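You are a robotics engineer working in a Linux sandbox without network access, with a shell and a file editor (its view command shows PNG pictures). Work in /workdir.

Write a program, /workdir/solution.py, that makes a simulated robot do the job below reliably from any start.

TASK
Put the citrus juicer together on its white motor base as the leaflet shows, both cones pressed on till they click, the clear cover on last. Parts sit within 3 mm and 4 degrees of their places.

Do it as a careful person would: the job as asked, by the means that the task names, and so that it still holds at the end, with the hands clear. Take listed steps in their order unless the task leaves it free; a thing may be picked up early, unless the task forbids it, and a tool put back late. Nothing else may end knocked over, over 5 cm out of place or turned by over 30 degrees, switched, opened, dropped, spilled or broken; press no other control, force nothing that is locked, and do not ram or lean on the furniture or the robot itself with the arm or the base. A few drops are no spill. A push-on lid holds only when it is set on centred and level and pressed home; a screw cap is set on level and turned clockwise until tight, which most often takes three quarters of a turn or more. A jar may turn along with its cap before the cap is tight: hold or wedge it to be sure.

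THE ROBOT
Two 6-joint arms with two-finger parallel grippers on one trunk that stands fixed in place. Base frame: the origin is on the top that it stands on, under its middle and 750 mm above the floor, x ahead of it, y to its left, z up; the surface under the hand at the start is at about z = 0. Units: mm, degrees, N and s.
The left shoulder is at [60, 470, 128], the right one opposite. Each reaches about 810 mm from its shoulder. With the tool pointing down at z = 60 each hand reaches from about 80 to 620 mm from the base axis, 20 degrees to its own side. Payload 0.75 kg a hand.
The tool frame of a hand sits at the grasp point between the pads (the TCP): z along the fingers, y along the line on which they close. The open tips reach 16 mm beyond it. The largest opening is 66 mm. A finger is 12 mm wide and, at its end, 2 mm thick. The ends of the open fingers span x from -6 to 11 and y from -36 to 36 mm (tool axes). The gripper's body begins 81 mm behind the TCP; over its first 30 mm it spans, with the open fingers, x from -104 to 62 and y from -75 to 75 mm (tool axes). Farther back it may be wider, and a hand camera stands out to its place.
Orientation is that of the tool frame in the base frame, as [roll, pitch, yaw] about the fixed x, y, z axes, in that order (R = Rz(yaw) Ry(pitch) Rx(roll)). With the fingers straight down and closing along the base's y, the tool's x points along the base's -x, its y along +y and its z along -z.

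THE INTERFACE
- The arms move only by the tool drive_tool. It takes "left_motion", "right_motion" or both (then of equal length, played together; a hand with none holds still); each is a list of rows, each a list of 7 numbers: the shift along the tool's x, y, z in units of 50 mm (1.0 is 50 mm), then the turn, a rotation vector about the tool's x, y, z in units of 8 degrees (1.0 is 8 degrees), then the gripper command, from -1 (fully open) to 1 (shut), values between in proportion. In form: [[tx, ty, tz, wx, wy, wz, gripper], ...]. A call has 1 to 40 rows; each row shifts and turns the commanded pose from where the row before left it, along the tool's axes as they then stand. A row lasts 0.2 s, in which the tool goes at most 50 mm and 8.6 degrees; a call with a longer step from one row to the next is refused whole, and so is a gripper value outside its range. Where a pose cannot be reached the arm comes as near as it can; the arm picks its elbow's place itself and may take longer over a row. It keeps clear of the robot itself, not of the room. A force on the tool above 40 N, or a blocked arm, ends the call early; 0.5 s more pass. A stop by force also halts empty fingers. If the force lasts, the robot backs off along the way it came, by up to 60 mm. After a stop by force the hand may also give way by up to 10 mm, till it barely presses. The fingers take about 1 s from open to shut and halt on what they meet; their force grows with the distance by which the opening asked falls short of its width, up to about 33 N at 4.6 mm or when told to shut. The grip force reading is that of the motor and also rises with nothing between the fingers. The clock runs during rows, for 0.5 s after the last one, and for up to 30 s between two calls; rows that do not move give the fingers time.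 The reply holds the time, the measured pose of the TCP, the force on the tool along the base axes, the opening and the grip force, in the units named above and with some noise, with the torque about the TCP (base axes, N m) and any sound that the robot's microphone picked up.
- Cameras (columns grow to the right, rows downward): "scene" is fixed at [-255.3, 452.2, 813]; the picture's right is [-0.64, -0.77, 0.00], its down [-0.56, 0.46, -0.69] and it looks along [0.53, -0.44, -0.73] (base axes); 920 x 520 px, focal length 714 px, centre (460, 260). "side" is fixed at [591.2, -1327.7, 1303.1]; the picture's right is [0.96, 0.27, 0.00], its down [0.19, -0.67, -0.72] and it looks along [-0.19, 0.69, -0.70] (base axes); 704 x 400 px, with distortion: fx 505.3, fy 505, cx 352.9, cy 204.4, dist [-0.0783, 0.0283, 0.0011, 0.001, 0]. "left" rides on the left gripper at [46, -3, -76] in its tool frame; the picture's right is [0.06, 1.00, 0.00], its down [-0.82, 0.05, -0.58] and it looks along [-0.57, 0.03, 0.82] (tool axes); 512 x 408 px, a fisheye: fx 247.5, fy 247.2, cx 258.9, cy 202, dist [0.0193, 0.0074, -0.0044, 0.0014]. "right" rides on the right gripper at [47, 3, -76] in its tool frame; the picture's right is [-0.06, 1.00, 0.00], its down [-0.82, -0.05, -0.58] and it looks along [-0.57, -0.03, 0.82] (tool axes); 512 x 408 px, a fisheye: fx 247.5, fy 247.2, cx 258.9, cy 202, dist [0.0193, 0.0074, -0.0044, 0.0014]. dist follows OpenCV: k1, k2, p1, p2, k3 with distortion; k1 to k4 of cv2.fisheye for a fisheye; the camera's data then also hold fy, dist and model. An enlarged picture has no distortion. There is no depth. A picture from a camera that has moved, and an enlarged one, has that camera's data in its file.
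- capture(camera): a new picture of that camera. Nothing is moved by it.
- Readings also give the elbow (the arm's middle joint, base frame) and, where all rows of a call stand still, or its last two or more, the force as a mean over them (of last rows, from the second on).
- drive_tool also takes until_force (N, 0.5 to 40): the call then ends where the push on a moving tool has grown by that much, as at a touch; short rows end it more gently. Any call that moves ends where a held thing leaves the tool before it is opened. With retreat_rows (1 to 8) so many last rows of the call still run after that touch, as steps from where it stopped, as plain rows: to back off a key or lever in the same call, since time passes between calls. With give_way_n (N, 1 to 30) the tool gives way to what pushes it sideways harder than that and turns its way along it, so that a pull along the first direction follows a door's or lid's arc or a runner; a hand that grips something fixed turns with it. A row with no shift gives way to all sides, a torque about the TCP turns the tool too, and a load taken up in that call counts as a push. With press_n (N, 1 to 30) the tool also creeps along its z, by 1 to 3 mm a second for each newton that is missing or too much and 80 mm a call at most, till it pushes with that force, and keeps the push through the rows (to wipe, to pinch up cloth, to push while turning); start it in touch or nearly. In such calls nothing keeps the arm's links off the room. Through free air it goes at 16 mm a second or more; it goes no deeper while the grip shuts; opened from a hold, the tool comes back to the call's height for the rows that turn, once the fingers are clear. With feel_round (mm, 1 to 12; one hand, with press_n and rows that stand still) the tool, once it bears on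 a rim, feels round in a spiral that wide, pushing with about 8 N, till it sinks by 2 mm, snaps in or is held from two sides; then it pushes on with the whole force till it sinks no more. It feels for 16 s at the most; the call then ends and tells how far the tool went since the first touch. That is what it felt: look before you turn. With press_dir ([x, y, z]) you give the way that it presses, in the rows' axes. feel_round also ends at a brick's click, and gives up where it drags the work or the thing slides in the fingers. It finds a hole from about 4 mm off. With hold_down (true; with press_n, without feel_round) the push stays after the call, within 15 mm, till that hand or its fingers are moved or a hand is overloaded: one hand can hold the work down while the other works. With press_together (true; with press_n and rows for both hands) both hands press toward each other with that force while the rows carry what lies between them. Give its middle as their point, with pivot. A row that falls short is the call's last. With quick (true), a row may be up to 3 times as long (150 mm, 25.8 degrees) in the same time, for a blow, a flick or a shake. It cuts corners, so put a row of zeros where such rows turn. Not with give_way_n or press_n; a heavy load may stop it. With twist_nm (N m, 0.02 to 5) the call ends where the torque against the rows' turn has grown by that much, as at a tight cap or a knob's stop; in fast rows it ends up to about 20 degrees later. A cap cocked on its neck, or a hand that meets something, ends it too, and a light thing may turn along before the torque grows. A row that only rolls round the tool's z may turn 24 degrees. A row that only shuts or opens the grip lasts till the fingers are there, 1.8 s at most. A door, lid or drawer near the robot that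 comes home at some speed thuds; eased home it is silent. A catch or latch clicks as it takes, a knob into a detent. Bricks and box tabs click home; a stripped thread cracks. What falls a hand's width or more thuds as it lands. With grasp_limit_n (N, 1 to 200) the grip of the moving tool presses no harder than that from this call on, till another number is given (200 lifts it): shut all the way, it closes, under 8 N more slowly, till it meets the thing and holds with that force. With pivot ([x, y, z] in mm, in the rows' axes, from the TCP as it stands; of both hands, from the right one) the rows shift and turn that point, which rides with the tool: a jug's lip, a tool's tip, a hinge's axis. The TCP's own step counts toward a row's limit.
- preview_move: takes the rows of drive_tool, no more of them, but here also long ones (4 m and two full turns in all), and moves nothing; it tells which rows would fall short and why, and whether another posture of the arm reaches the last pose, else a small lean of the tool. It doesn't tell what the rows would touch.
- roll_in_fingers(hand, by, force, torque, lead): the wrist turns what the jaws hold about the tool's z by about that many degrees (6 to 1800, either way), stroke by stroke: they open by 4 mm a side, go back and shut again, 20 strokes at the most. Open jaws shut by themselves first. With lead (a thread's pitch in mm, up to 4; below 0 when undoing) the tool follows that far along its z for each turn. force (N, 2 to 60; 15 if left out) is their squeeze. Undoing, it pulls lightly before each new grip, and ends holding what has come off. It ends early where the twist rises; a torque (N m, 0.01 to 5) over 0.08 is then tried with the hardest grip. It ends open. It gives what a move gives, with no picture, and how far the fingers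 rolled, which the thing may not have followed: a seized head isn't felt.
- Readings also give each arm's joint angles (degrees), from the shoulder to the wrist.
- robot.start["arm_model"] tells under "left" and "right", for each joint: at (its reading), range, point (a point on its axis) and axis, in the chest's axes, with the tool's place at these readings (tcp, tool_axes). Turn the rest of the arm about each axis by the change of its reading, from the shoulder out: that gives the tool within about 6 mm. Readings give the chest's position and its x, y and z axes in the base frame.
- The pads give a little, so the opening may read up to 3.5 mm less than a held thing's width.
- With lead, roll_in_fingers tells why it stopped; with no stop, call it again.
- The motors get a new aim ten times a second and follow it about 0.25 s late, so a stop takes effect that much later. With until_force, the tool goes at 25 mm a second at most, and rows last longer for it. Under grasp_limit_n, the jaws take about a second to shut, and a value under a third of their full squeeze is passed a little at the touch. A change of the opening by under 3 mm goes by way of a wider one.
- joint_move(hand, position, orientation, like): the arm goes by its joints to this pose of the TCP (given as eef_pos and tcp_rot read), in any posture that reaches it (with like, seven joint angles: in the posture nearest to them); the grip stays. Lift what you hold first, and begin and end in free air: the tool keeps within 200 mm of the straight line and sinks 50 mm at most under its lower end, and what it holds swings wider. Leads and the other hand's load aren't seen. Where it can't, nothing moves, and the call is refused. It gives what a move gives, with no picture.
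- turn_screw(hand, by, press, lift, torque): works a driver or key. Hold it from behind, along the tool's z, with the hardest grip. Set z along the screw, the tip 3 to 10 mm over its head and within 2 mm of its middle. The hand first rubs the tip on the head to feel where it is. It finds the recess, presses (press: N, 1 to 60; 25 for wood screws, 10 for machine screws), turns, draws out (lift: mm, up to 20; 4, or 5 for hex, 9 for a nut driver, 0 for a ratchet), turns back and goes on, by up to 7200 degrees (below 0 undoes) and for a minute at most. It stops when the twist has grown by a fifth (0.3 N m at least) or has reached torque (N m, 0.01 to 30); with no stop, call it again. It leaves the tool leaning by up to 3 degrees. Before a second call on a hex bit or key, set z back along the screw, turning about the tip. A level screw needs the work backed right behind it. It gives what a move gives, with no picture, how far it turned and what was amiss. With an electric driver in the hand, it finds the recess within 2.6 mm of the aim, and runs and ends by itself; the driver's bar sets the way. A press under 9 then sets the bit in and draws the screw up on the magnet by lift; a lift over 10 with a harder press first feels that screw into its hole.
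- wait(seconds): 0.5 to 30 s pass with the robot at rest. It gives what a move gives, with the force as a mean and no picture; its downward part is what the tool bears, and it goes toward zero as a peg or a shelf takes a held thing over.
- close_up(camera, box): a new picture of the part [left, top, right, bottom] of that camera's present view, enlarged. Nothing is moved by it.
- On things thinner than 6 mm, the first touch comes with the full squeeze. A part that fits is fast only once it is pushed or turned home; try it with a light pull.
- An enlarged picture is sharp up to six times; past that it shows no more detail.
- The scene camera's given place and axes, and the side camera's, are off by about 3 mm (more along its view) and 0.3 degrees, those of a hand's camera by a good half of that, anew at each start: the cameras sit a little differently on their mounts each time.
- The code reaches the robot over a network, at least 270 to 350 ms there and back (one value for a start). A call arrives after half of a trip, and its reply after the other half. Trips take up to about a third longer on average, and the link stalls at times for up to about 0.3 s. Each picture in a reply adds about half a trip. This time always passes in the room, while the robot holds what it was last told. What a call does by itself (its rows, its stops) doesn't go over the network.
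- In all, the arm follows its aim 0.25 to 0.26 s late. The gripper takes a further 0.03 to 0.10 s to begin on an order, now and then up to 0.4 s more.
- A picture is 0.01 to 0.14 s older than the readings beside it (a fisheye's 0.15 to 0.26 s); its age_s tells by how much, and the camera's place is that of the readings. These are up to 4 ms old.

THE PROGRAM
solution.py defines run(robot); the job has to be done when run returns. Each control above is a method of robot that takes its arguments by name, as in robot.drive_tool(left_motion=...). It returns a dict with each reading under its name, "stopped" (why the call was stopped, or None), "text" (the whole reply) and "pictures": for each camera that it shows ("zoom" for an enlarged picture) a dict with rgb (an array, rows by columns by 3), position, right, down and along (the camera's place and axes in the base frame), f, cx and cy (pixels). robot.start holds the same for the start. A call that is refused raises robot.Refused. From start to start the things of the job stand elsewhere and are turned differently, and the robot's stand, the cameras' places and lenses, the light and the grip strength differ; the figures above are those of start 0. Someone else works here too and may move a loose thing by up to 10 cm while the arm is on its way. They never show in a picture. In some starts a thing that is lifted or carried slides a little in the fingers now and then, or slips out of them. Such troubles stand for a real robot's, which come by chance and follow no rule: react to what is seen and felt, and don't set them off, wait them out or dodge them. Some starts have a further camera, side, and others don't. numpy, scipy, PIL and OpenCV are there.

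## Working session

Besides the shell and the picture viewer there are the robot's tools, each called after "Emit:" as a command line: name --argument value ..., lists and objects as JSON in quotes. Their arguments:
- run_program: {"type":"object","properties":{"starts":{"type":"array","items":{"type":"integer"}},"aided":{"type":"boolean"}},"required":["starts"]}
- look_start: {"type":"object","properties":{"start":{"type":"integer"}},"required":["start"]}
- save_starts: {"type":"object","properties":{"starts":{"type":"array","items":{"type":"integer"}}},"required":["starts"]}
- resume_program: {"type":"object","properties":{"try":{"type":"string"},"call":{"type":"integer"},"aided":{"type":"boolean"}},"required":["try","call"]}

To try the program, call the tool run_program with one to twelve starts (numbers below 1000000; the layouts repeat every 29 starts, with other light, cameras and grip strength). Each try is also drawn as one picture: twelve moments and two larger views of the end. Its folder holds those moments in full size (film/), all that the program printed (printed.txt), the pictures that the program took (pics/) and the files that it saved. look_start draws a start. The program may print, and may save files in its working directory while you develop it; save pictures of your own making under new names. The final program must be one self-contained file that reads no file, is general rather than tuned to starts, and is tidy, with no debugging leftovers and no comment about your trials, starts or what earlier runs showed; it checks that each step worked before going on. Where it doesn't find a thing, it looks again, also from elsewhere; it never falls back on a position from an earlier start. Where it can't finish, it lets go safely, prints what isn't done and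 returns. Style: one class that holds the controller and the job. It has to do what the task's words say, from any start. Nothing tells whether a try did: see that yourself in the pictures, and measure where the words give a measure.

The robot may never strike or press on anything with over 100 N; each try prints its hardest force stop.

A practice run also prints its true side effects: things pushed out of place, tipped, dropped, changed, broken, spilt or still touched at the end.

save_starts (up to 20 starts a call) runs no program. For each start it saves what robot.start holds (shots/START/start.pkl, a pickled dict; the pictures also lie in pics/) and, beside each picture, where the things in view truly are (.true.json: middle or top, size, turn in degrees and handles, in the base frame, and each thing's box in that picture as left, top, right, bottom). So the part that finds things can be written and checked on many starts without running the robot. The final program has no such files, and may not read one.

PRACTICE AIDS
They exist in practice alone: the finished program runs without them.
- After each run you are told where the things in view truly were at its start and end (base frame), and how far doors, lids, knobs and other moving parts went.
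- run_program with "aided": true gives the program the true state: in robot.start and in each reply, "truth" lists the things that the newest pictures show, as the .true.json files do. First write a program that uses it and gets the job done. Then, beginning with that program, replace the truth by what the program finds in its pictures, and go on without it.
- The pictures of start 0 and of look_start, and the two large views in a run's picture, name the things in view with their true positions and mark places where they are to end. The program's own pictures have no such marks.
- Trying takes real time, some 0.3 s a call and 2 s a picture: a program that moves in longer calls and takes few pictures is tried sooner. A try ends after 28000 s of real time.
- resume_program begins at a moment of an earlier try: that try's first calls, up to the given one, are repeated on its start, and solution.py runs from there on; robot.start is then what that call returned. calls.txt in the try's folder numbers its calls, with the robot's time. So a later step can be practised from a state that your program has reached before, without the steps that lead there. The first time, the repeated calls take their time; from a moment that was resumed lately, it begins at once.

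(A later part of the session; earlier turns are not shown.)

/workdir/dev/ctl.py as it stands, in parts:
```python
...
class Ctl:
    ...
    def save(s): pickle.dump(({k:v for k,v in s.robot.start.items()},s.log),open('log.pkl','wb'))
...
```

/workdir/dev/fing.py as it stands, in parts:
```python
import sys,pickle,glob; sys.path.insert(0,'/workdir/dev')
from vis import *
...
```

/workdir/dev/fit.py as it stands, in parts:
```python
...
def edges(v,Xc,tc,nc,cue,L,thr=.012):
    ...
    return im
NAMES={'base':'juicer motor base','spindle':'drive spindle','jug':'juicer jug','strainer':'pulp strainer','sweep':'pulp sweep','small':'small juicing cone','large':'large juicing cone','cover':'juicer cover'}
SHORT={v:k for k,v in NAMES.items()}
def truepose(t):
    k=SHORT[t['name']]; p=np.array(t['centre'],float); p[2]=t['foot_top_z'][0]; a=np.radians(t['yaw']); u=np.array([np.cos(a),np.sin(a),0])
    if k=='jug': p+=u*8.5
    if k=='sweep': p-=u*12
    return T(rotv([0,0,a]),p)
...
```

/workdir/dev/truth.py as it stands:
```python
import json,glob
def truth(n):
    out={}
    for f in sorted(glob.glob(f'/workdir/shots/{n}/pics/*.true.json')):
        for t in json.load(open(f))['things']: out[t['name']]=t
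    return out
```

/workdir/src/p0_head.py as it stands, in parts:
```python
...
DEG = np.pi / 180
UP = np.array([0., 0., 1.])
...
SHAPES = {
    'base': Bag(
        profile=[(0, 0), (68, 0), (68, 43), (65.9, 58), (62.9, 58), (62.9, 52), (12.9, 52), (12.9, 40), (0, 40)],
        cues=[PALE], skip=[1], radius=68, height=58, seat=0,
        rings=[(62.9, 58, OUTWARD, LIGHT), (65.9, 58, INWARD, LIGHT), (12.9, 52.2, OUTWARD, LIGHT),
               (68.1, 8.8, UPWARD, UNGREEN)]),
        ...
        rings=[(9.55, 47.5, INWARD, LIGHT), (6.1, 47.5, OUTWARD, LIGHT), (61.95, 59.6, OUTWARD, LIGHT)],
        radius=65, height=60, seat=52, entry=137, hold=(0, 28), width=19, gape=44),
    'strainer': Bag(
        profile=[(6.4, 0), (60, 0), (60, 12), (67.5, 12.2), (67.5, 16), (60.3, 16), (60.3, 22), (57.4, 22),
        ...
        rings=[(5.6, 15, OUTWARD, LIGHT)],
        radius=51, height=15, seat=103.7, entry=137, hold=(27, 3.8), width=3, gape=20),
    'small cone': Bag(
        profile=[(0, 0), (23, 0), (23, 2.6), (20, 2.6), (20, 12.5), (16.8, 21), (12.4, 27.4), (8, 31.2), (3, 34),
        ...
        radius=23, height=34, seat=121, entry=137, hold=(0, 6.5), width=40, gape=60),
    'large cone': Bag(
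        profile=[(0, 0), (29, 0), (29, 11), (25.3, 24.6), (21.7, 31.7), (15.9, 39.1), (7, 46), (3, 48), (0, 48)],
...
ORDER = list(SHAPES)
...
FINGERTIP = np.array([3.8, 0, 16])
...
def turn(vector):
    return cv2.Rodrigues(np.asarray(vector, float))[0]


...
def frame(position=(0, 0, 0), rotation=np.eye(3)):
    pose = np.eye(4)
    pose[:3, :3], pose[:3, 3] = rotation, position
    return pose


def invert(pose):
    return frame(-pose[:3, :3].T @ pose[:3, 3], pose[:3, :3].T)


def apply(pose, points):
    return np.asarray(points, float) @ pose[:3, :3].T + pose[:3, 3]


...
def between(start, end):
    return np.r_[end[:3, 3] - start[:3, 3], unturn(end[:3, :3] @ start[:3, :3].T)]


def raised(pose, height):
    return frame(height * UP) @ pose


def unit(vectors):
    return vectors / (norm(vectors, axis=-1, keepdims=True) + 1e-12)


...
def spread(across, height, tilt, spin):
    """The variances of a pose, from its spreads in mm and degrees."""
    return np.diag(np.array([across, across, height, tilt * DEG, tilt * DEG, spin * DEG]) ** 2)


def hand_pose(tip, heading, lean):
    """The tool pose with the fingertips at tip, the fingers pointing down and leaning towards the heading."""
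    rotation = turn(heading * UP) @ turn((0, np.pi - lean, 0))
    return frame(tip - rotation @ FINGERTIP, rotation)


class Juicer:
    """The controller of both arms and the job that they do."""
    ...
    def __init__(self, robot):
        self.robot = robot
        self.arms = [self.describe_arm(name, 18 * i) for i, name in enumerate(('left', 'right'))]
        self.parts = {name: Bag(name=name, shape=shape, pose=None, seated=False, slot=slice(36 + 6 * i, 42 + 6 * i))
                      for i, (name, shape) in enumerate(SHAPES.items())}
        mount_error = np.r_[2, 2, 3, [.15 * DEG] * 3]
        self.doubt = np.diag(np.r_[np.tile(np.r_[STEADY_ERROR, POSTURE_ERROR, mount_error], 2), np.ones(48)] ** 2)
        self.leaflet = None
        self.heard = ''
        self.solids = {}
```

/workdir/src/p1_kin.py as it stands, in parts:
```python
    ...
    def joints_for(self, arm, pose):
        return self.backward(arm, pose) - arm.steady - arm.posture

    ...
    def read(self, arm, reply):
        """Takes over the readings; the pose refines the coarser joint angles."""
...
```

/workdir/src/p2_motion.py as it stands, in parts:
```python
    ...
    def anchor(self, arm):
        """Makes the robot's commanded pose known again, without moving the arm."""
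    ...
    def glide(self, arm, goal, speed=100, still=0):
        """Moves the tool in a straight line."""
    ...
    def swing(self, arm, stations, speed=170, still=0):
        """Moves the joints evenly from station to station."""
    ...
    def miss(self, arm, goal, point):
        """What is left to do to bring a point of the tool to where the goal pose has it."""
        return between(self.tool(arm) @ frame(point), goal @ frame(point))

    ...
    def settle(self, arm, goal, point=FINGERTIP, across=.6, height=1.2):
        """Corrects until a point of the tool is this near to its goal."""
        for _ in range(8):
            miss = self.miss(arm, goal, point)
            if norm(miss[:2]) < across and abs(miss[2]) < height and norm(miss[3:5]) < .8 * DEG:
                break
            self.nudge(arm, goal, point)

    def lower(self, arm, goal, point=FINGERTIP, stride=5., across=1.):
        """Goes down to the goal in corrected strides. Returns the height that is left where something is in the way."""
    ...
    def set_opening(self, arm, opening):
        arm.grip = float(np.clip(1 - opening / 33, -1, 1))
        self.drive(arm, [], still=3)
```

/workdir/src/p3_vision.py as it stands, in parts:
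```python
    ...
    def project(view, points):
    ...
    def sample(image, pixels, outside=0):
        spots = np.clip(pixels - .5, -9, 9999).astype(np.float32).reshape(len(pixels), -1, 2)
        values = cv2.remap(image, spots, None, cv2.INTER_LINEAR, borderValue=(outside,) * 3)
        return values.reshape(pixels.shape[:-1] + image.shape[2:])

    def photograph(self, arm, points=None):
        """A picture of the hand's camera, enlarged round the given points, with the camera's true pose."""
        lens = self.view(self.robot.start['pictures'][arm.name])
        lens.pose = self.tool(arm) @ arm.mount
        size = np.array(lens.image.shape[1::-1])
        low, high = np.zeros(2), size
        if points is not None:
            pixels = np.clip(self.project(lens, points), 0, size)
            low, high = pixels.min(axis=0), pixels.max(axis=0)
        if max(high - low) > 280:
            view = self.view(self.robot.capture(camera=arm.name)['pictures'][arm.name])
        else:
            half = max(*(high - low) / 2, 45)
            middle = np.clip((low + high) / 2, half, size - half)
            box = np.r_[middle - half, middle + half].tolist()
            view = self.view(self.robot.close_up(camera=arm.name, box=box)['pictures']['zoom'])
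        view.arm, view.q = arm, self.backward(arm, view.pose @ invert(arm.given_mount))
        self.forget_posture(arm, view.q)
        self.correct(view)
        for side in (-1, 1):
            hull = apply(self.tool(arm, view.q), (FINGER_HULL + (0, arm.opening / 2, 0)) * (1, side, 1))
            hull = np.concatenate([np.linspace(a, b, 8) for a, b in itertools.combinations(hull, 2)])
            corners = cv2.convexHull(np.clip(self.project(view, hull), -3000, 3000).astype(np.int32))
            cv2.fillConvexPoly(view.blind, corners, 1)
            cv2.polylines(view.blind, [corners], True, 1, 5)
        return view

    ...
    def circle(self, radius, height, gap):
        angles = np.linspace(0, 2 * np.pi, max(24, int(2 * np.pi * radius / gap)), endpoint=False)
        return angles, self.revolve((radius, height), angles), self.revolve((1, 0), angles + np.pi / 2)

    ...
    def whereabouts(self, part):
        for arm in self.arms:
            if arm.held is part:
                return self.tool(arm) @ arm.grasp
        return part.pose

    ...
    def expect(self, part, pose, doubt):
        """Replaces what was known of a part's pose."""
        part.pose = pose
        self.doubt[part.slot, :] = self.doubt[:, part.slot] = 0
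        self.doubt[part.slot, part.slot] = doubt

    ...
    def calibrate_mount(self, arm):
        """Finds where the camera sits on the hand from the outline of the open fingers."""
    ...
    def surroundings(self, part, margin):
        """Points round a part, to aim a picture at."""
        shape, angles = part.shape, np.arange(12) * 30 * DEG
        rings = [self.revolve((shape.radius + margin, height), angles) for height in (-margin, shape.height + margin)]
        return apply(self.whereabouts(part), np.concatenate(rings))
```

```bash
cd /workdir/src; python - <<'EOF'
s=open('p0_head.py').read()
s=s.replace("hold=(27, 3.8), width=3, gape=20)","hold=(36, 3.8), width=3, gape=20)")
s=s.replace("""        radius=65, height=60, seat=52,""","""        body=[(0, 0), (61.4, 0), (65, 30), (65, 60), (62, 60), (58.5, 3), (9.5, 3), (9.5, 47.5), (0, 47.5)],
        radius=65, height=60, seat=52,""")
s=s.replace("        self.solids = {}\n","        self.solids = {}\n        self.fields = {}\n")
open('p0_head.py','w').write(s)
EOF
cat > p4_plan.py <<'EOF'
    # ---------------------------------------------------------------- planning

    @staticmethod
    def hand_points(opening):
        """Points all over the hand, and how much room each should have."""
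        fingers = [(x, side * (opening / 2 + y), z) for side in (-1, 1)
                   for z, xs, ys in ((16, (-1, 9), (0, 2)), (8, (-4, 10), (1, 5)), (0, (-7, 12), (2, 9)),
                                     (-15, (-12, 15), (3, 16)), (-30, (-18, 18), (5, 24)), (-45, (-24, 20), (6, 32)),
                                     (-60, (-28, 22), (8, 42))) for x in xs for y in ys]
        body = [(x, y, z) for z in (-81, -111, -150) for x, half in ((62, 25), (35, 75), (0, 75), (-35, 75), (-70, 45),
                                                                      (-104, 30)) for y in np.linspace(-half, half, 5)]
        body += [(x, y, -70) for x in (35, 60) for y in (-18, 18)] + [(-115, y, -130) for y in (-30, 30)]
        points = np.array(fingers + body, float)
        return points, np.interp(points[:, 2], (-70, 0, 16), (9, 2, .5))

    def distance_to(self, shape, points):
        """Distance from points in a part's frame to the part."""
        key = id(shape)
        if key not in self.fields:
            free = np.ones((600, 400), np.uint8)
            bodies = [getattr(shape, 'body', shape.profile), getattr(shape, 'knob', shape.profile[:1])]
            if hasattr(shape, 'blades'):
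                bodies.append([(0, 0), (shape.blades[1], 0), shape.blades[1::2], (0, shape.blades[3])])
            for body in bodies:
                cv2.fillPoly(free, [np.round((np.array(body) + (0, 100)) * 2).astype(np.int32)], 0)
            self.fields[key] = cv2.distanceTransform(free, cv2.DIST_L2, 5) / 2
        columns = np.minimum(2 * np.hypot(points[:, 0], points[:, 1]) + .5, 399).astype(int)
        return self.fields[key][np.clip(2 * (points[:, 2] + 100) + .5, 0, 599).astype(int), columns]

    def room(self, arm, points, ignore=None):
        """Distance from each point to the nearest thing: table, mast, arms, leaflet and standing parts."""
        gaps = [points[:, 2], norm(points[:, :2], axis=1) - 55]
        for other in self.arms:
            across = norm(points[:, :2] - other.shoulder[:2], axis=1)
            gaps += [np.maximum(across - 62, points[:, 2] - 170), np.maximum(across - 110, points[:, 2] - 12)]
            if other is not arm:
                gaps.append(norm(points - apply(self.tool(other), (0, 0, -110)), axis=1) - 150)
        if self.leaflet is not None:
            x, y, z = apply(invert(self.leaflet), points).T
            gaps.append(np.maximum.reduce([np.abs(x) - 213, .5 * z - .866 * y - 5, y - 196, z - 268]))
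        for part in self.parts.values():
            if part is not ignore and part.pose is not None:
                local = apply(invert(part.pose), points)
                gaps.append(self.distance_to(part.shape, local))
                if part.name == 'jug':
                    gaps.append(norm(np.maximum(np.abs(local - (-76, 0, 35)) - (14, 8, 25), 0), axis=1))
        return np.min(gaps, axis=0)

    def posture_cost(self, arm, poses, opening, ignore):
        """How awkward and how cramped these tool poses are; infinite where one of them is not possible."""
        joints = [self.joints_for(arm, pose) for pose in poses]
        freedom = min(self.freedom(arm, q) for q in joints)
        if freedom < 0:
            return np.inf
        points, wanted = self.hand_points(opening)
        spare = self.room(arm, np.concatenate([apply(pose, points) for pose in poses]), ignore)
        spare = spare / np.tile(wanted, len(poses))
        if spare.min() < .8:
            return np.inf
        return (3 * max(0, 1 - freedom / (18 * DEG)) ** 2 + 4 * max(0, 1 - spare.min() / 3) ** 2
                + (joints[0][3] / (60 * DEG)) ** 2 + (joints[0][5] / (130 * DEG)) ** 2)

    @staticmethod
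    def grasp_for(part, lean, side):
        """The tool pose in the part's frame, heading along its x."""
        radius, height = part.shape.hold
        tip = (radius, 0, height) if part.name == 'sweep' else (0, side * radius, height)
        return hand_pose(np.array(tip, float), 0, lean)

    def seat_of(self, part):
        """Where the part belongs: on the spindle if that stands in the base, else on the base's axis."""
        on_spindle = part.name != 'cover' and self.parts['spindle'].seated and part.name != 'spindle'
        below = self.parts['spindle' if on_spindle else 'strainer' if part.name == 'cover' else 'base']
        return frame((*apply(below.pose, UP * below.shape.height)[:2], part.shape.seat))

    def placings(self, arm, part, in_hand):
        """The ways of setting the held part on its seat, as (cost, pose of the part), the best first."""
        shape, options = part.shape, []
        for yaw in np.arange(24) * 15 * DEG:
            pose = self.seat_of(part) @ frame(rotation=turn(yaw * UP))
            poses = [raised(pose @ invert(in_hand), lift) for lift in (0, shape.entry - shape.seat + 12)]
            options.append((self.posture_cost(arm, poses, shape.width + 8, part), pose))
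        return sorted(options, key=lambda option: option[0])

    def plan(self, part):
        """Chooses the arm and the grasp that suit both the place where the part stands and its seat."""
        shape, best = part.shape, Bag(cost=np.inf)
        yaws = np.arange(0, 360, 120 if part.name == 'sweep' else 15) * DEG
        for arm, lean, side in itertools.product(self.arms, np.array([-20, -10, 0, 10, 17, 24, 30, 36]) * DEG,
                                                 (-1, 1) if part.name == 'strainer' else (1,)):
            grasp = self.grasp_for(part, lean, side)
            base_cost = ((lean - 5 * DEG) / (25 * DEG)) ** 2 + self.placings(arm, part, invert(grasp))[0][0]
            for yaw in yaws if base_cost < best.cost else ():
                turned = frame(rotation=turn(yaw * UP)) @ grasp
                poses = [raised(part.pose @ turned, lift) for lift in (0, 25, shape.height - shape.hold[1] + 30)]
                cost = base_cost + self.posture_cost(arm, poses, shape.gape, part)
                if cost < best.cost:
                    best = Bag(cost=cost, arm=arm, grasp=turned, lean=lean)
        if best.cost == np.inf:
            raise self.Trouble(f'no hand can bring the {part.name} to its place')
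        return best

    def home(self, arm):
        """A high pose beside the work."""
        inward = -np.sign(arm.shoulder[1])
        return hand_pose(arm.shoulder * (1, 1, 0) + (250, 40 * inward, 270), 10 * DEG * inward, 0)

    def go_to(self, arm, goal, still=0):
        """Takes the hand, and what it holds, to a pose by the shortest of some routes that keeps clear of things."""
        points, wanted = self.hand_points(arm.opening)
        if arm.held:
            load = apply(invert(self.tool(arm)), self.surroundings(arm.held, 0))
            points, wanted = np.r_[points, load, [arm.grasp[:3, 3]]], np.r_[wanted, np.full(len(load) + 1, 5)]
        start, routes = self.tool(arm), []
        for lift, drop, by_home in itertools.product((0, 50, 100, 160, 220), (0, 30, 70, 130), (0, 1)):
            poses = [raised(start, lift)] * (lift > 0) + [self.home(arm)] * by_home + [raised(goal, drop)] * (drop > 0)
            stations = [self.joints_for(arm, pose) for pose in poses + [goal]]
            if min(self.freedom(arm, q) for q in stations) > -4 * DEG:
                routes.append((lift + drop + 400 * by_home, stations))
        best = (-np.inf, None)
        for _, stations in sorted(routes, key=lambda route: route[0]):
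            path = np.concatenate([np.linspace(a, b, 3 + int(norm(b - a) / (5 * DEG)))[1:]
                                   for a, b in zip([arm.q] + stations, stations)])
            tools = [self.tool(arm, q) for q in path]
            gaps = self.room(arm, np.concatenate([apply(tool, points) for tool in tools]), arm.held)
            away = [min(norm((tool - end)[:2, 3]) for end in (start, goal)) for tool in tools]
            spare = np.min(gaps.reshape(len(tools), -1) - wanted - np.minimum(.3 * np.array(away), 20)[:, None])
            best = max(best, (spare, stations), key=lambda route: route[0])
            if spare > 0:
                break
        if best[0] < -12:
            raise self.Trouble(f'the {arm.name} arm finds no free way')
        self.swing(arm, best[1], 110 if arm.held else 180, still)

EOF
cat > p6_job.py <<'EOF'
    # ---------------------------------------------------------------- the job

    def look_round(self, arm, parts=None):
        """Takes a wide picture and refines all parts that it shows well."""
        view = self.photograph(arm)
        for part in parts or self.parts.values():
            if part.pose is not None and self.in_sight(view, part):
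                self.measure(view, part, least=.7)
        return view

    def in_sight(self, view, part):
        middle = apply(part.pose, [UP * part.shape.height / 2])
        return (self.sample(view.blind, self.project(view, middle)[None], outside=1)[0, 0] == 0
                and unit(middle[0] - view.pose[:3, 3]) @ view.pose[:3, 2] > .5)

    def inspect(self, arm, part, margin=10):
        return self.measure(self.photograph(arm, self.surroundings(part, margin)), part)

    def gauge_grasp(self, arm, shift, tilt):
        """Measures how the held part lies in the fingers."""
        part = arm.held
        view = self.photograph(arm, self.surroundings(part, 10))
        tool = self.tool(arm, view.q)
        expected = tool @ arm.grasp
        lever = np.eye(6)
        lever[:3, 3:] = np.cross(np.eye(3), expected[:3, 3] - apply(tool, FINGERTIP)).T
        result = self.fit_part(view, part, expected, lever @ spread(shift, shift, tilt, tilt) @ lever.T)
        if result.share > .5 and result.count >= 25:
            arm.grasp = invert(tool) @ result.pose
            return True
        return False

    def pick(self, part):
        shape, plan = part.shape, self.plan(part)
        arm = plan.arm
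        for other in self.arms:
            if other is not arm:
                self.park(other)
        self.set_opening(arm, 66)
        self.go_to(arm, raised(part.pose @ plan.grasp, shape.height - shape.hold[1] + 25), still=2)
        if not self.inspect(arm, part).accepted:
            raise self.Trouble(f'the {part.name} is not where it stood')
        self.set_opening(arm, shape.gape)
        goal = part.pose @ plan.grasp
        self.glide(arm, raised(goal, shape.height - shape.hold[1] + 3))
        self.settle(arm, raised(goal, shape.height - shape.hold[1] + 3), across=1, height=4)
        if self.lower(arm, goal, stride=8) > 2:
            raise self.Trouble(f'the fingers meet something on the way to the {part.name}')
        self.settle(arm, goal)
        self.set_opening(arm, 0)
        arm.held, arm.grasp, part.pose = part, invert(self.tool(arm)) @ part.pose, None
        if not shape.width - 5 < arm.opening < shape.width + 3:
            raise self.Trouble(f'the fingers missed the {part.name}')
        self.glide(arm, raised(self.tool(arm), 30), speed=40, still=2)
        if not self.gauge_grasp(arm, 2, 4):
            raise self.Trouble(f'the {part.name} is not seen in the fingers')
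        return arm

    def place(self, arm):
        part, shape = arm.held, arm.held.shape
        yaw = frame(rotation=self.placings(arm, part, arm.grasp)[0][1][:3, :3])

        def goal(lift=0.):
            return raised(self.seat_of(part) @ yaw @ invert(arm.grasp), lift)

        clear = shape.entry - shape.seat
        self.go_to(arm, goal(clear + 14), still=2)
        self.gauge_grasp(arm, 1.5, 3)
        self.look_round(arm, [other for other in self.parts.values() if other.seated])
        point = arm.grasp[:3, 3]
        self.lower(arm, goal(clear + 4), point)
        self.settle(arm, goal(clear + 4), point, across=.5, height=2)
        left = self.lower(arm, goal(), point, stride=4, across=.7)
        self.note('left', left)
        self.release(arm)
        self.glide(arm, raised(self.tool(arm), shape.height - shape.hold[1] + 12 + max(0, 137 - shape.seat - shape.height)), still=2)

    def release(self, arm):
        part = arm.held
        pose = self.whereabouts(part)
        self.set_opening(arm, part.shape.width + 10)
        arm.held = None
        level = turn(np.cross(pose[:3, 2], UP)) @ pose[:3, :3]
        self.expect(part, frame((*pose[:2, 3], part.shape.seat), level), spread(1.5, 1, 1, 5))

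    def park(self, arm):
        if norm(self.miss(arm, self.home(arm), FINGERTIP)[:3]) > 30:
            self.go_to(arm, self.home(arm))

    def note(self, *words):
        pass

EOF
cat > p9_tail.py <<'EOF'

def run(robot):
    Juicer(robot).run()
EOF
cat > /workdir/build.sh <<'EOF'
#!/bin/sh
cd /workdir/src && cat p[0-9]*.py > /workdir/dev/juicer.py
EOF
chmod +x /workdir/build.sh; /workdir/build.sh
cat > /workdir/dev/harness.py <<'EOF'
import sys,pickle,time,copy,json,traceback; sys.path.insert(0,'/workdir/dev')
import numpy as np, cv2
from PIL import Image
import juicer
from juicer import *
np.set_printoptions(precision=1,suppress=True,linewidth=200)
NAMES={'base':'juicer motor base','spindle':'drive spindle','jug':'juicer jug','strainer':'pulp strainer','sweep':'pulp sweep','small cone':'small juicing cone','large cone':'large juicing cone','cover':'juicer cover','leaflet':'leaflet'}
SHORT={v:k for k,v in NAMES.items()}
def truepose(t):
    k=SHORT[t['name']]; p=np.array(t['centre'],float); p[2]=t['foot_top_z'][0]; a=np.radians(t['yaw']); u=np.array([np.cos(a),np.sin(a),0]); w=np.array([-u[1],u[0],0])
    if k=='jug': p+=u*8.5
    if k=='sweep': p-=u*12
    if k=='leaflet': p-=w*96
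    return frame(p,turn([0,0,a]))
class Spy:
    def __init__(s,robot): s.robot=robot; s.start=robot.start; s.Refused=robot.Refused; s.n=0; s.truth={}; s.clock=0; s.take(robot.start)
    def take(s,r):
        s.clock=r.get('clock',s.clock)
        for t in r.get('truth',None) or []:
            if t['name'] in SHORT: s.truth[SHORT[t['name']]]=t
    def __getattr__(s,name):
        if name.startswith('__'): raise AttributeError(name)
        def f(**k):
            s.n+=1; r=getattr(s.robot,name)(**k); s.take(r)
            extra=[l for l in r['text'].split('\n') if l and not l.startswith(('left','right','chest','clock','truth'))]
            if name not in('capture','close_up') and (extra or r['stopped']): print('   !!',s.n,name,r['stopped'],extra)
            return r
        return f
class Dev(Juicer):
    verbose=1; keep=True
    def __init__(s,robot):
        super().__init__(Spy(robot)); s.k=0
    def note(s,*w): print('[%d %.0fs]'%(s.robot.n,s.robot.clock),*[round(x,2) if isinstance(x,float) else x for x in w])
    def photograph(s,arm,points=None):
        v=super().photograph(arm,points); v.n=s.robot.n; v.drawn=None
        if s.keep: s.dump('v%03d.pkl'%v.n,view=Bag(**{**vars(v),'image':None,'arm':arm.name,'rgb':v.rgb}))
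        return v
    def view(s,p):
        v=Juicer.view(p); v.rgb=p['rgb']; return v
    def dump(s,name,**more):
        pickle.dump(dict(arms=s.arms,parts=s.parts,doubt=s.doubt,leaflet=s.leaflet,n=s.robot.n,truth=s.robot.truth,**more),open(name,'wb'))
    def checkpoint(s,name):
        s.dump('ck_%s.pkl'%name.replace(' ','_'),start=s.robot.start); s.note('checkpoint',name)
    def restore(s,path):
        d=pickle.load(open(path,'rb')); s.arms,s.parts,s.doubt,s.leaflet=d['arms'],d['parts'],d['doubt'],d['leaflet']; s.robot.n=d['n']; s.robot.truth={**d['truth'],**s.robot.truth}; s.robot.start=d['start']
        for p in s.parts.values(): p.shape=SHAPES[p.name]
    def overlay(s,v,r):
        if not hasattr(r,'edges') or not hasattr(v,'n'): return
        if v.drawn is None:
            v.drawn=cv2.resize(v.rgb,None,fx=1.5,fy=1.5,interpolation=cv2.INTER_CUBIC)
        u=s.project(v,apply(r.pose,r.edges[:,:3]))
        for a,g,iv in zip(u,r.good,r.in_view):
            if iv: cv2.circle(v.drawn,(int(a[0]*1.5),int(a[1]*1.5)),1,(0,255,255) if g else (255,0,0),-1)
        Image.fromarray(v.drawn).save('o%03d.jpg'%v.n,quality=88)
    def fit_part(s,v,part,e,d,**k):
        r=super().fit_part(v,part,e,d,**k); s.overlay(v,r); s.last=r; return r
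    def err(s,name,pose):
        t=s.robot.truth.get(name)
        if not t: return ''
        return 'err %s tilt %.1f/%s'%(pose[:3,3]-truepose(t)[:3,3],np.degrees(np.arccos(min(1,pose[2,2]))),t['tilt'])
    def measure(s,v,part,*a,**k):
        old=part.pose; r=super().measure(v,part,*a,**k)
        if s.verbose: s.note(' ',v.arm.name[0],'measure',part.name,'share %.2f n %d surp %.1f'%(r.share,r.count,r.surprise),'OK' if r.accepted else 'NO','shift',between(old,r.pose)*np.r_[1,1,1,[1/DEG]*3],s.err(part.name,part.pose))
        return r
    def gauge_grasp(s,arm,*a,**k):
        old=arm.grasp; ok=super().gauge_grasp(arm,*a,**k); r=s.last
        s.note('  gauge',arm.held.name,ok,'share %.2f n %d'%(r.share,r.count),'change(tool)',between(old,arm.grasp)*np.r_[1,1,1,[1/DEG]*3],'opening',arm.opening,s.err(arm.held.name,s.whereabouts(arm.held)))
        return ok
    def nudge(s,arm,goal,point,*a,**k):
        q=arm.q; b=s.miss(arm,goal,point); super().nudge(arm,goal,point,*a,**k)
        if s.verbose>1: s.note('    nudge',b[:3],'->',s.miss(arm,goal,point)*np.r_[1,1,1,[1/DEG]*3],'way',arm.way,'bias',(arm.bias/DEG*10).round().astype(int),'F',arm.force)
    def plan(s,part,*a,**k):
        t=time.time(); p=super().plan(part,*a,**k); s.note('plan',part.name,p.arm.name,'lean %.0f cost %.1f'%(p.lean/DEG,p.cost),'q',s.joints_for(p.arm,part.pose@p.grasp)/DEG,'%.1fs'%(time.time()-t)); return p
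    def aided_start(s):
        for arm in s.arms: s.anchor(arm)
        for arm in s.arms:
            sg=np.sign(arm.shoulder[1])
            s.swing(arm,[s.joints_for(arm,hand_pose(np.array([230,sg*250,270.]),0,-10*DEG))],still=2)
            s.note('mount',s.calibrate_mount(arm),between(arm.given_mount,arm.mount)[:3])
        for arm in s.arms:
            sg=np.sign(arm.shoulder[1])
            for p,hd,l in(((230,250,270),0,-10),((300,170,270),-40,10)):
                s.swing(arm,[s.joints_for(arm,hand_pose(np.array(p,float)*(1,sg,1),sg*hd*DEG,l*DEG))],still=2)
                v=s.photograph(arm)
                for n,t in s.robot.truth.items():
                    if n=='leaflet': s.leaflet=truepose(t)
                    elif s.parts[n].pose is None: s.expect(s.parts[n],truepose(t),spread(5,.2,.05,3))
                for n in('base','strainer','jug','cover','large cone','small cone','spindle','sweep'):
                    if s.parts[n].pose is not None and s.in_sight(v,s.parts[n]): s.measure(v,s.parts[n],least=.7)
            s.note(arm.name,'steady',arm.steady/DEG); s.park(arm)
        s.parts['base'].seated=True
EOF
cat > /workdir/solution.py <<'EOF'
import sys; sys.path.insert(0,'/workdir/dev')
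from harness import *
def run(robot):
    s=Dev(robot); s.aided_start(); s.verbose=2
    for n in ORDER[1:3]:
        s.checkpoint(n); part=s.parts[n]
        arm=s.pick(part); s.place(arm); s.set_opening(arm,66); s.look_round(arm); s.inspect(arm,part); part.seated=True
    s.checkpoint('end')
EOF
cd /workdir; python - <<'EOF'
import sys,pickle,time; sys.path.insert(0,'dev')
from harness import *
from truth import truth
class R: Refused=ValueError
for n in range(29):
    r=R(); r.start=pickle.load(open(f'shots/{n}/start.pkl','rb')); s=Juicer(r); tr=truth(n)
    for k,t in tr.items():
        if k=='leaflet': s.leaflet=truepose(t)
        elif k in SHORT: s.parts[SHORT[k]].pose=truepose(t)
    for a in s.arms: a.q=s.joints_for(a,s.home(a))
    out=[];t0=time.time()
    for k in ORDER[1:]:
        p=s.parts[k]
        if p.pose is None: out.append('-'); p.pose=s.seat_of(p); p.seated=True; continue
        try: b=s.plan(p); out.append('%s%3.0f %4.1f'%(b.arm.name[0],b.lean/DEG,b.cost)); p.pose=s.placings(b.arm,p,invert(b.grasp))[0][1]
        except RuntimeError: out.append('XXXXXXXXX'); p.pose=s.seat_of(p)
        p.seated=True
    print(n,s.parts['base'].pose[:2,3],' | '.join(out),'%.0fs'%(time.time()-t0))
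EOF
```

```text
0 [212. -51.] r  0  0.0 | l 10  0.1 | r  0  0.3 | l 17  1.3 | r-10  0.8 | l 17  0.6 | r  0  0.0 9s
1 [203.  18.] r  0  0.0 | l  0  0.0 | r  0  0.0 | l  0  0.1 | r  0  0.0 | l  0  0.0 | r 10  0.7 9s
2 [204. -54.] r  0  0.0 | l 10  0.1 | r  0  0.2 | l 17  0.5 | r  0  0.0 | l 10  0.0 | r  0  0.0 9s
3 [225. -37.] r 10  0.0 | l 10  0.0 | r  0  0.1 | l-10  1.5 | r  0  0.0 | l 10  0.0 | r 10  0.0 8s
4 [173.  21.] r 10  0.0 | l  0  0.1 | r  0  0.0 | l  0  0.1 | r  0  0.0 | l  0  0.2 | r 17  1.6 9s
5 [199. -58.] r  0  0.0 | l 10  0.2 | r  0  0.0 | l-10  1.2 | r  0  0.0 | r 10  0.0 | r  0  0.0 8s
6 [238. -56.] l 10  0.0 | l 17  0.2 | r  0  0.1 | l 17  0.7 | r  0  0.0 | l 17  0.2 | r  0  0.0 8s
7 [215. -59.] r  0  0.0 | l 17  0.2 | r-10  1.0 | l-10  1.1 | r  0  0.0 | l 10  0.3 | r  0  0.0 9s
8 [291.  18.] r 10  0.0 | l 10  0.0 | r 10  0.0 | l 10  0.2 | r 24  0.7 | l 10  0.3 | r 24  1.8 8s
9 [206. -41.] r  0  0.0 | l 10  0.0 | r  0  0.0 | l 17  0.2 | r 10  0.1 | r  0  0.0 | r-10  1.0 9s
10 [280.   4.] r 10  0.0 | l 10  0.0 | r 10  0.0 | l-10  0.9 | r 10  0.0 | l 17  0.5 | r 17  0.2 9s
11 [260.   5.] l 10  0.1 | l  0  0.1 | r  0  0.0 | l 10  0.0 | r 10  0.0 | l 10  0.0 | r 17  0.2 8s
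12 [204. -60.] r  0  0.0 | l 17  0.2 | r  0  0.1 | l 17  0.5 | r  0  0.0 | r 10  0.0 | r  0  0.1 8s
13 [217. -45.] r  0  0.0 | l 10  0.0 | r  0  0.3 | l 17  0.2 | r  0  0.0 | l 10  0.0 | r  0  0.3 8s
14 [186.  -2.] r  0  0.0 | l  0  0.0 | r  0  0.0 | l 10  0.2 | r  0  0.0 | l 10  0.0 | r-10  1.2 9s
15 [262. -67.] r 10  0.1 | r 17  0.2 | r  0  0.1 | l-10  1.6 | r-10  0.6 | l 17  0.3 | r 10  0.0 7s
16 [258. -36.] l 10  0.0 | l 10  0.1 | r  0  0.1 | l 17  0.7 | r  0  0.0 | l 10  0.1 | r 10  0.0 7s
17 [243. -45.] r 10  0.0 | l 10  0.2 | r  0  0.0 | l-10  1.1 | r  0  0.7 | l 24  1.0 | r 10  0.1 9s
18 [241.  -1.] r 10  0.0 | l 10  0.0 | r  0  0.0 | l 10  0.0 | r 10  0.0 | l 10  0.0 | r 10  1.3 9s
19 [213. -64.] r 10  0.0 | l 17  0.3 | r  0  0.1 | l 17  0.8 | r  0  0.2 | l 17  0.2 | r  0  0.0 9s
20 [224. -54.] r  0  0.0 | l 17  0.2 | r  0  0.1 | l 17  0.5 | r 10  0.0 | l 10  0.4 | r  0  0.0 8s
21 [237. -53.] r  0  0.0 | l 17  0.2 | r  0  0.1 | l 17  0.5 | r  0  0.5 | l 24  1.2 | r 10  0.0 9s
22 [ 189. -104.] r  0  0.0 | r 17  0.4 | r-10  1.1 | l-10  2.0 | r  0  0.0 | r 17  0.2 | r-10  0.6 8s
23 [167. -41.] r  0  0.0 | l 10  0.1 | r  0  0.1 | l 10  0.3 | r 10  0.0 | l 10  0.1 | r  0  0.2 10s
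24 [273.  -4.] r 10  0.0 | l 10  0.0 | r  0  0.0 | l 10  0.5 | r 10  0.0 | l 10  0.4 | r 17  1.6 9s
25 [252. -12.] r  0  0.0 | l 10  0.0 | r  0  0.0 | l 10  0.5 | r  0  0.0 | l 10  0.0 | r-20  1.8 8s
26 [206. -37.] r  0  0.0 | l 10  0.0 | r  0  0.1 | l 17  0.3 | r  0  0.0 | l 24  1.2 | r  0  1.0 10s
27 [247.  71.] l  0  0.0 | l  0  0.0 | r 10  0.1 | l  0  0.0 | r 17  0.3 | r 17  0.3 | r 30  2.5 8s
28 [222. -77.] l 17  0.2 | l 17  0.3 | r  0  0.1 | l 24  1.4 | r  0  0.0 | r  0  0.4 | r  0  0.0 9s
```

Emit:
run_program --starts '[0]' --aided true

```text
start 0: the program ran to its end; ended at 200 s after 126 calls; force stops 0; side effects: none; picture: runs/014_start0/film.png
truly, at the start (base frame, mm): juicer motor base middle [212.0, -51.0, 29.0], turned -91.0 degrees; drive spindle middle [356.0, -89.0, 48.0], turned 125.0 degrees; juicer jug middle [172.0, 145.0, 30.0], turned 172.0 degrees; pulp strainer middle [152.0, -261.0, 11.0], turned 89.0 degrees; pulp sweep middle [441.0, 241.0, 8.0], turned -65.0 degrees; juicer cover middle [413.0, -415.0, 40.0], turned 104.0 degrees; small juicing cone middle [285.0, -167.0, 17.0], turned -94.0 degrees; large juicing cone middle [342.0, 26.0, 24.0], turned 93.0 degrees; leaflet middle [512.0, -50.0, 133.0], turned -92.0 degrees; pepper mill knob middle [298.0, 390.0, 9.0], turned 90.0 degrees; mill spring middle [218.0, 370.0, 8.0], turned 90.0 degrees; pepper mill foot middle [213.0, 443.0, 10.0], turned 90.0 degrees; pepper grinder ring middle [313.0, 465.0, 7.0], turned 90.0 degrees; pepper mill body middle [233.0, 530.0, 44.0], turned 90.0 degrees; pepper mill head middle [333.0, 553.0, 17.0], turned -90.0 degrees
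truly, at the end (base frame, mm): juicer motor base middle [212.0, -51.0, 29.0], turned -91.0 degrees; drive spindle middle [212.0, -51.0, 86.0], turned 149.0 degrees; juicer jug middle [226.0, -56.0, 82.0], turned 165.0 degrees; pulp strainer middle [152.0, -261.0, 11.0], turned 89.0 degrees; pulp sweep middle [441.0, 241.0, 8.0], turned -65.0 degrees; juicer cover middle [413.0, -415.0, 40.0], turned 104.0 degrees; small juicing cone middle [285.0, -167.0, 17.0], turned -94.0 degrees; large juicing cone middle [342.0, 26.0, 24.0], turned 93.0 degrees; pepper mill body middle [233.0, 530.0, 44.0], turned 90.0 degrees; pepper grinder ring middle [313.0, 465.0, 7.0], turned 90.0 degrees; pepper mill knob middle [298.0, 390.0, 9.0], turned 90.0 degrees; pepper mill head middle [333.0, 553.0, 17.0], turned -90.0 degrees; pepper mill foot middle [213.0, 443.0, 10.0], turned 90.0 degrees; mill spring middle [218.0, 370.0, 8.0], turned 90.0 degrees; leaflet middle [512.0, -50.0, 133.0], turned -92.0 degrees; pepper grinder shaft middle [348.0, 645.0, 69.0], turned -90.0 degrees
0.   1. ] bias [-1 -3  0 -1 -1  0] F [-0.3 -2.1  0.1]
[111 178s]     nudge [ 0.1  0.4 -4. ] -> [-0.2  0.  -0.2  0.1  0.1  0.7] way [-0.  1.  1.  1. -1.  0.] bias [-1 -3  0  0 -1 -1] F [0.8 1.  1.5]
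[112 179s]     nudge [-0.2  0.  -4. ] -> [-0.4 -0.   0.   0.   0.1  0.8] way [-0.  1.  1.  1. -1. -1.] bias [-1 -3  0  1 -1 -3] F [0.9 0.8 3.1]
[113 180s]     nudge [-0.4 -0.  -4. ] -> [-0.6  0.6  0.8  0.3  0.2  0.5] way [-0.  1.  1.  1. -1. -1.] bias [-1 -4  1  2 -2 -4] F [0.5 0.9 0.6]
[114 182s]     nudge [-0.6  0.6 -1.3] -> [ 1.2 -0.9  0.4 -0.4 -0.1  0.4] way [-0.   0.7  1.   1.  -1.  -0. ] bias [-1 -4 -1 -1  1 -1] F [0.3 0.9 1.1]
[115 183s]     nudge [ 1.2 -0.9 -1.3] -> [-1.2  0.5 -0.8 -0.1  0.5  0.4] way [-0.   1.   0.3 -1.   1.  -0. ] bias [-1 -3 -1  2  1 -4] F [0.6 0.3 0.3]
[116 184s]     nudge [-1.2  0.5 -1.3] -> [0.4 0.6 1.1 0.1 0.  0.5] way [-0.   1.   0.3  1.   0.  -0. ] bias [-1 -4 -1  1  0 -3] F [ 0.4 -1.6  0.1]
[117 185s]     nudge [ 0.4  0.6 -1.3] -> [-0.  -1.1 -0.8 -0.2  0.1  0.5] way [-0.   1.   0.3  0.  -1.  -0. ] bias [-1 -3 -1  1  2 -2] F [-1.6 -1.3 -0.5]
[118 187s]     nudge [-0.  -1.1 -1.3] -> [-0.1 -0.5 -0.5  0.   0.1  0.5] way [-0.   0.7  1.  -1.  -1.  -0. ] bias [-1 -4  0  1  0 -3] F [0.3 1.6 1.1]
[119 188s]     nudge [-0.1 -0.5 -4. ] -> [-0.4  0.4 -0.2 -0.2  0.3  0.6] way [-0.  1.  1. -0. -1. -0.] bias [-1 -2 -2  1  4 -3] F [1.3 0.6 1.2]
[120 189s]     nudge [-0.4  0.4 -3. ] -> [-0.4  0.1 -0.6 -0.1  0.   0.7] way [-0.   1.   0.3  1.  -1.  -0. ] bias [ 0 -2 -2  1  3 -2] F [ 0.  -0.3  3.9]
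[121 191s]     nudge [-0.4  0.1 -0.6] -> [-0.3  0.  -0.4 -0.1  0.1  0.5] way [-0.   1.   0.3  1.  -0.  -1. ] bias [ 0 -2 -2  2  3 -4] F [ 0.8 -0.1  1.7]
[121 191s] left 0.43
[125 196s]   r measure base share 0.94 n 204 surp 0.7 OK shift [ 0.2  0.4  0.2  0.  -0.1  0.1] err [-0.6  0.1  0. ] tilt 0.0/0
[125 196s]   r measure spindle share 0.87 n 61 surp 0.5 OK shift [-0.1 -0.  -0.3 -0.   0.   0.3] err [-1.3  0.3  1.1] tilt 0.2/0
[125 196s]   r measure jug share 0.76 n 159 surp 0.5 OK shift [-0.3 -0.   0.3 -0.3 -0.2  0.1] err [-7.4  3.1  0.2] tilt 0.3/0
[125 196s]   r measure sweep share 0.79 n 52 surp 0.2 OK shift [-0.  -0.1 -0.2 -0.   0.   0.1] err [ 2.8 -0.4 -0. ] tilt 0.0/0
[125 196s]   r measure large cone share 0.64 n 16 surp 0.5 NO shift [ 0.   0.8  0.  -0.  -0.   0. ] err [ 0.2 -0.4 -0. ] tilt 0.0/0
[126 196s]   r measure jug share 0.78 n 159 surp 0.3 OK shift [-0.  -0.1  0.  -0.1 -0.   0.1] err [-7.4  3.1  0.2] tilt 0.3/0
[126 196s] checkpoint end
```

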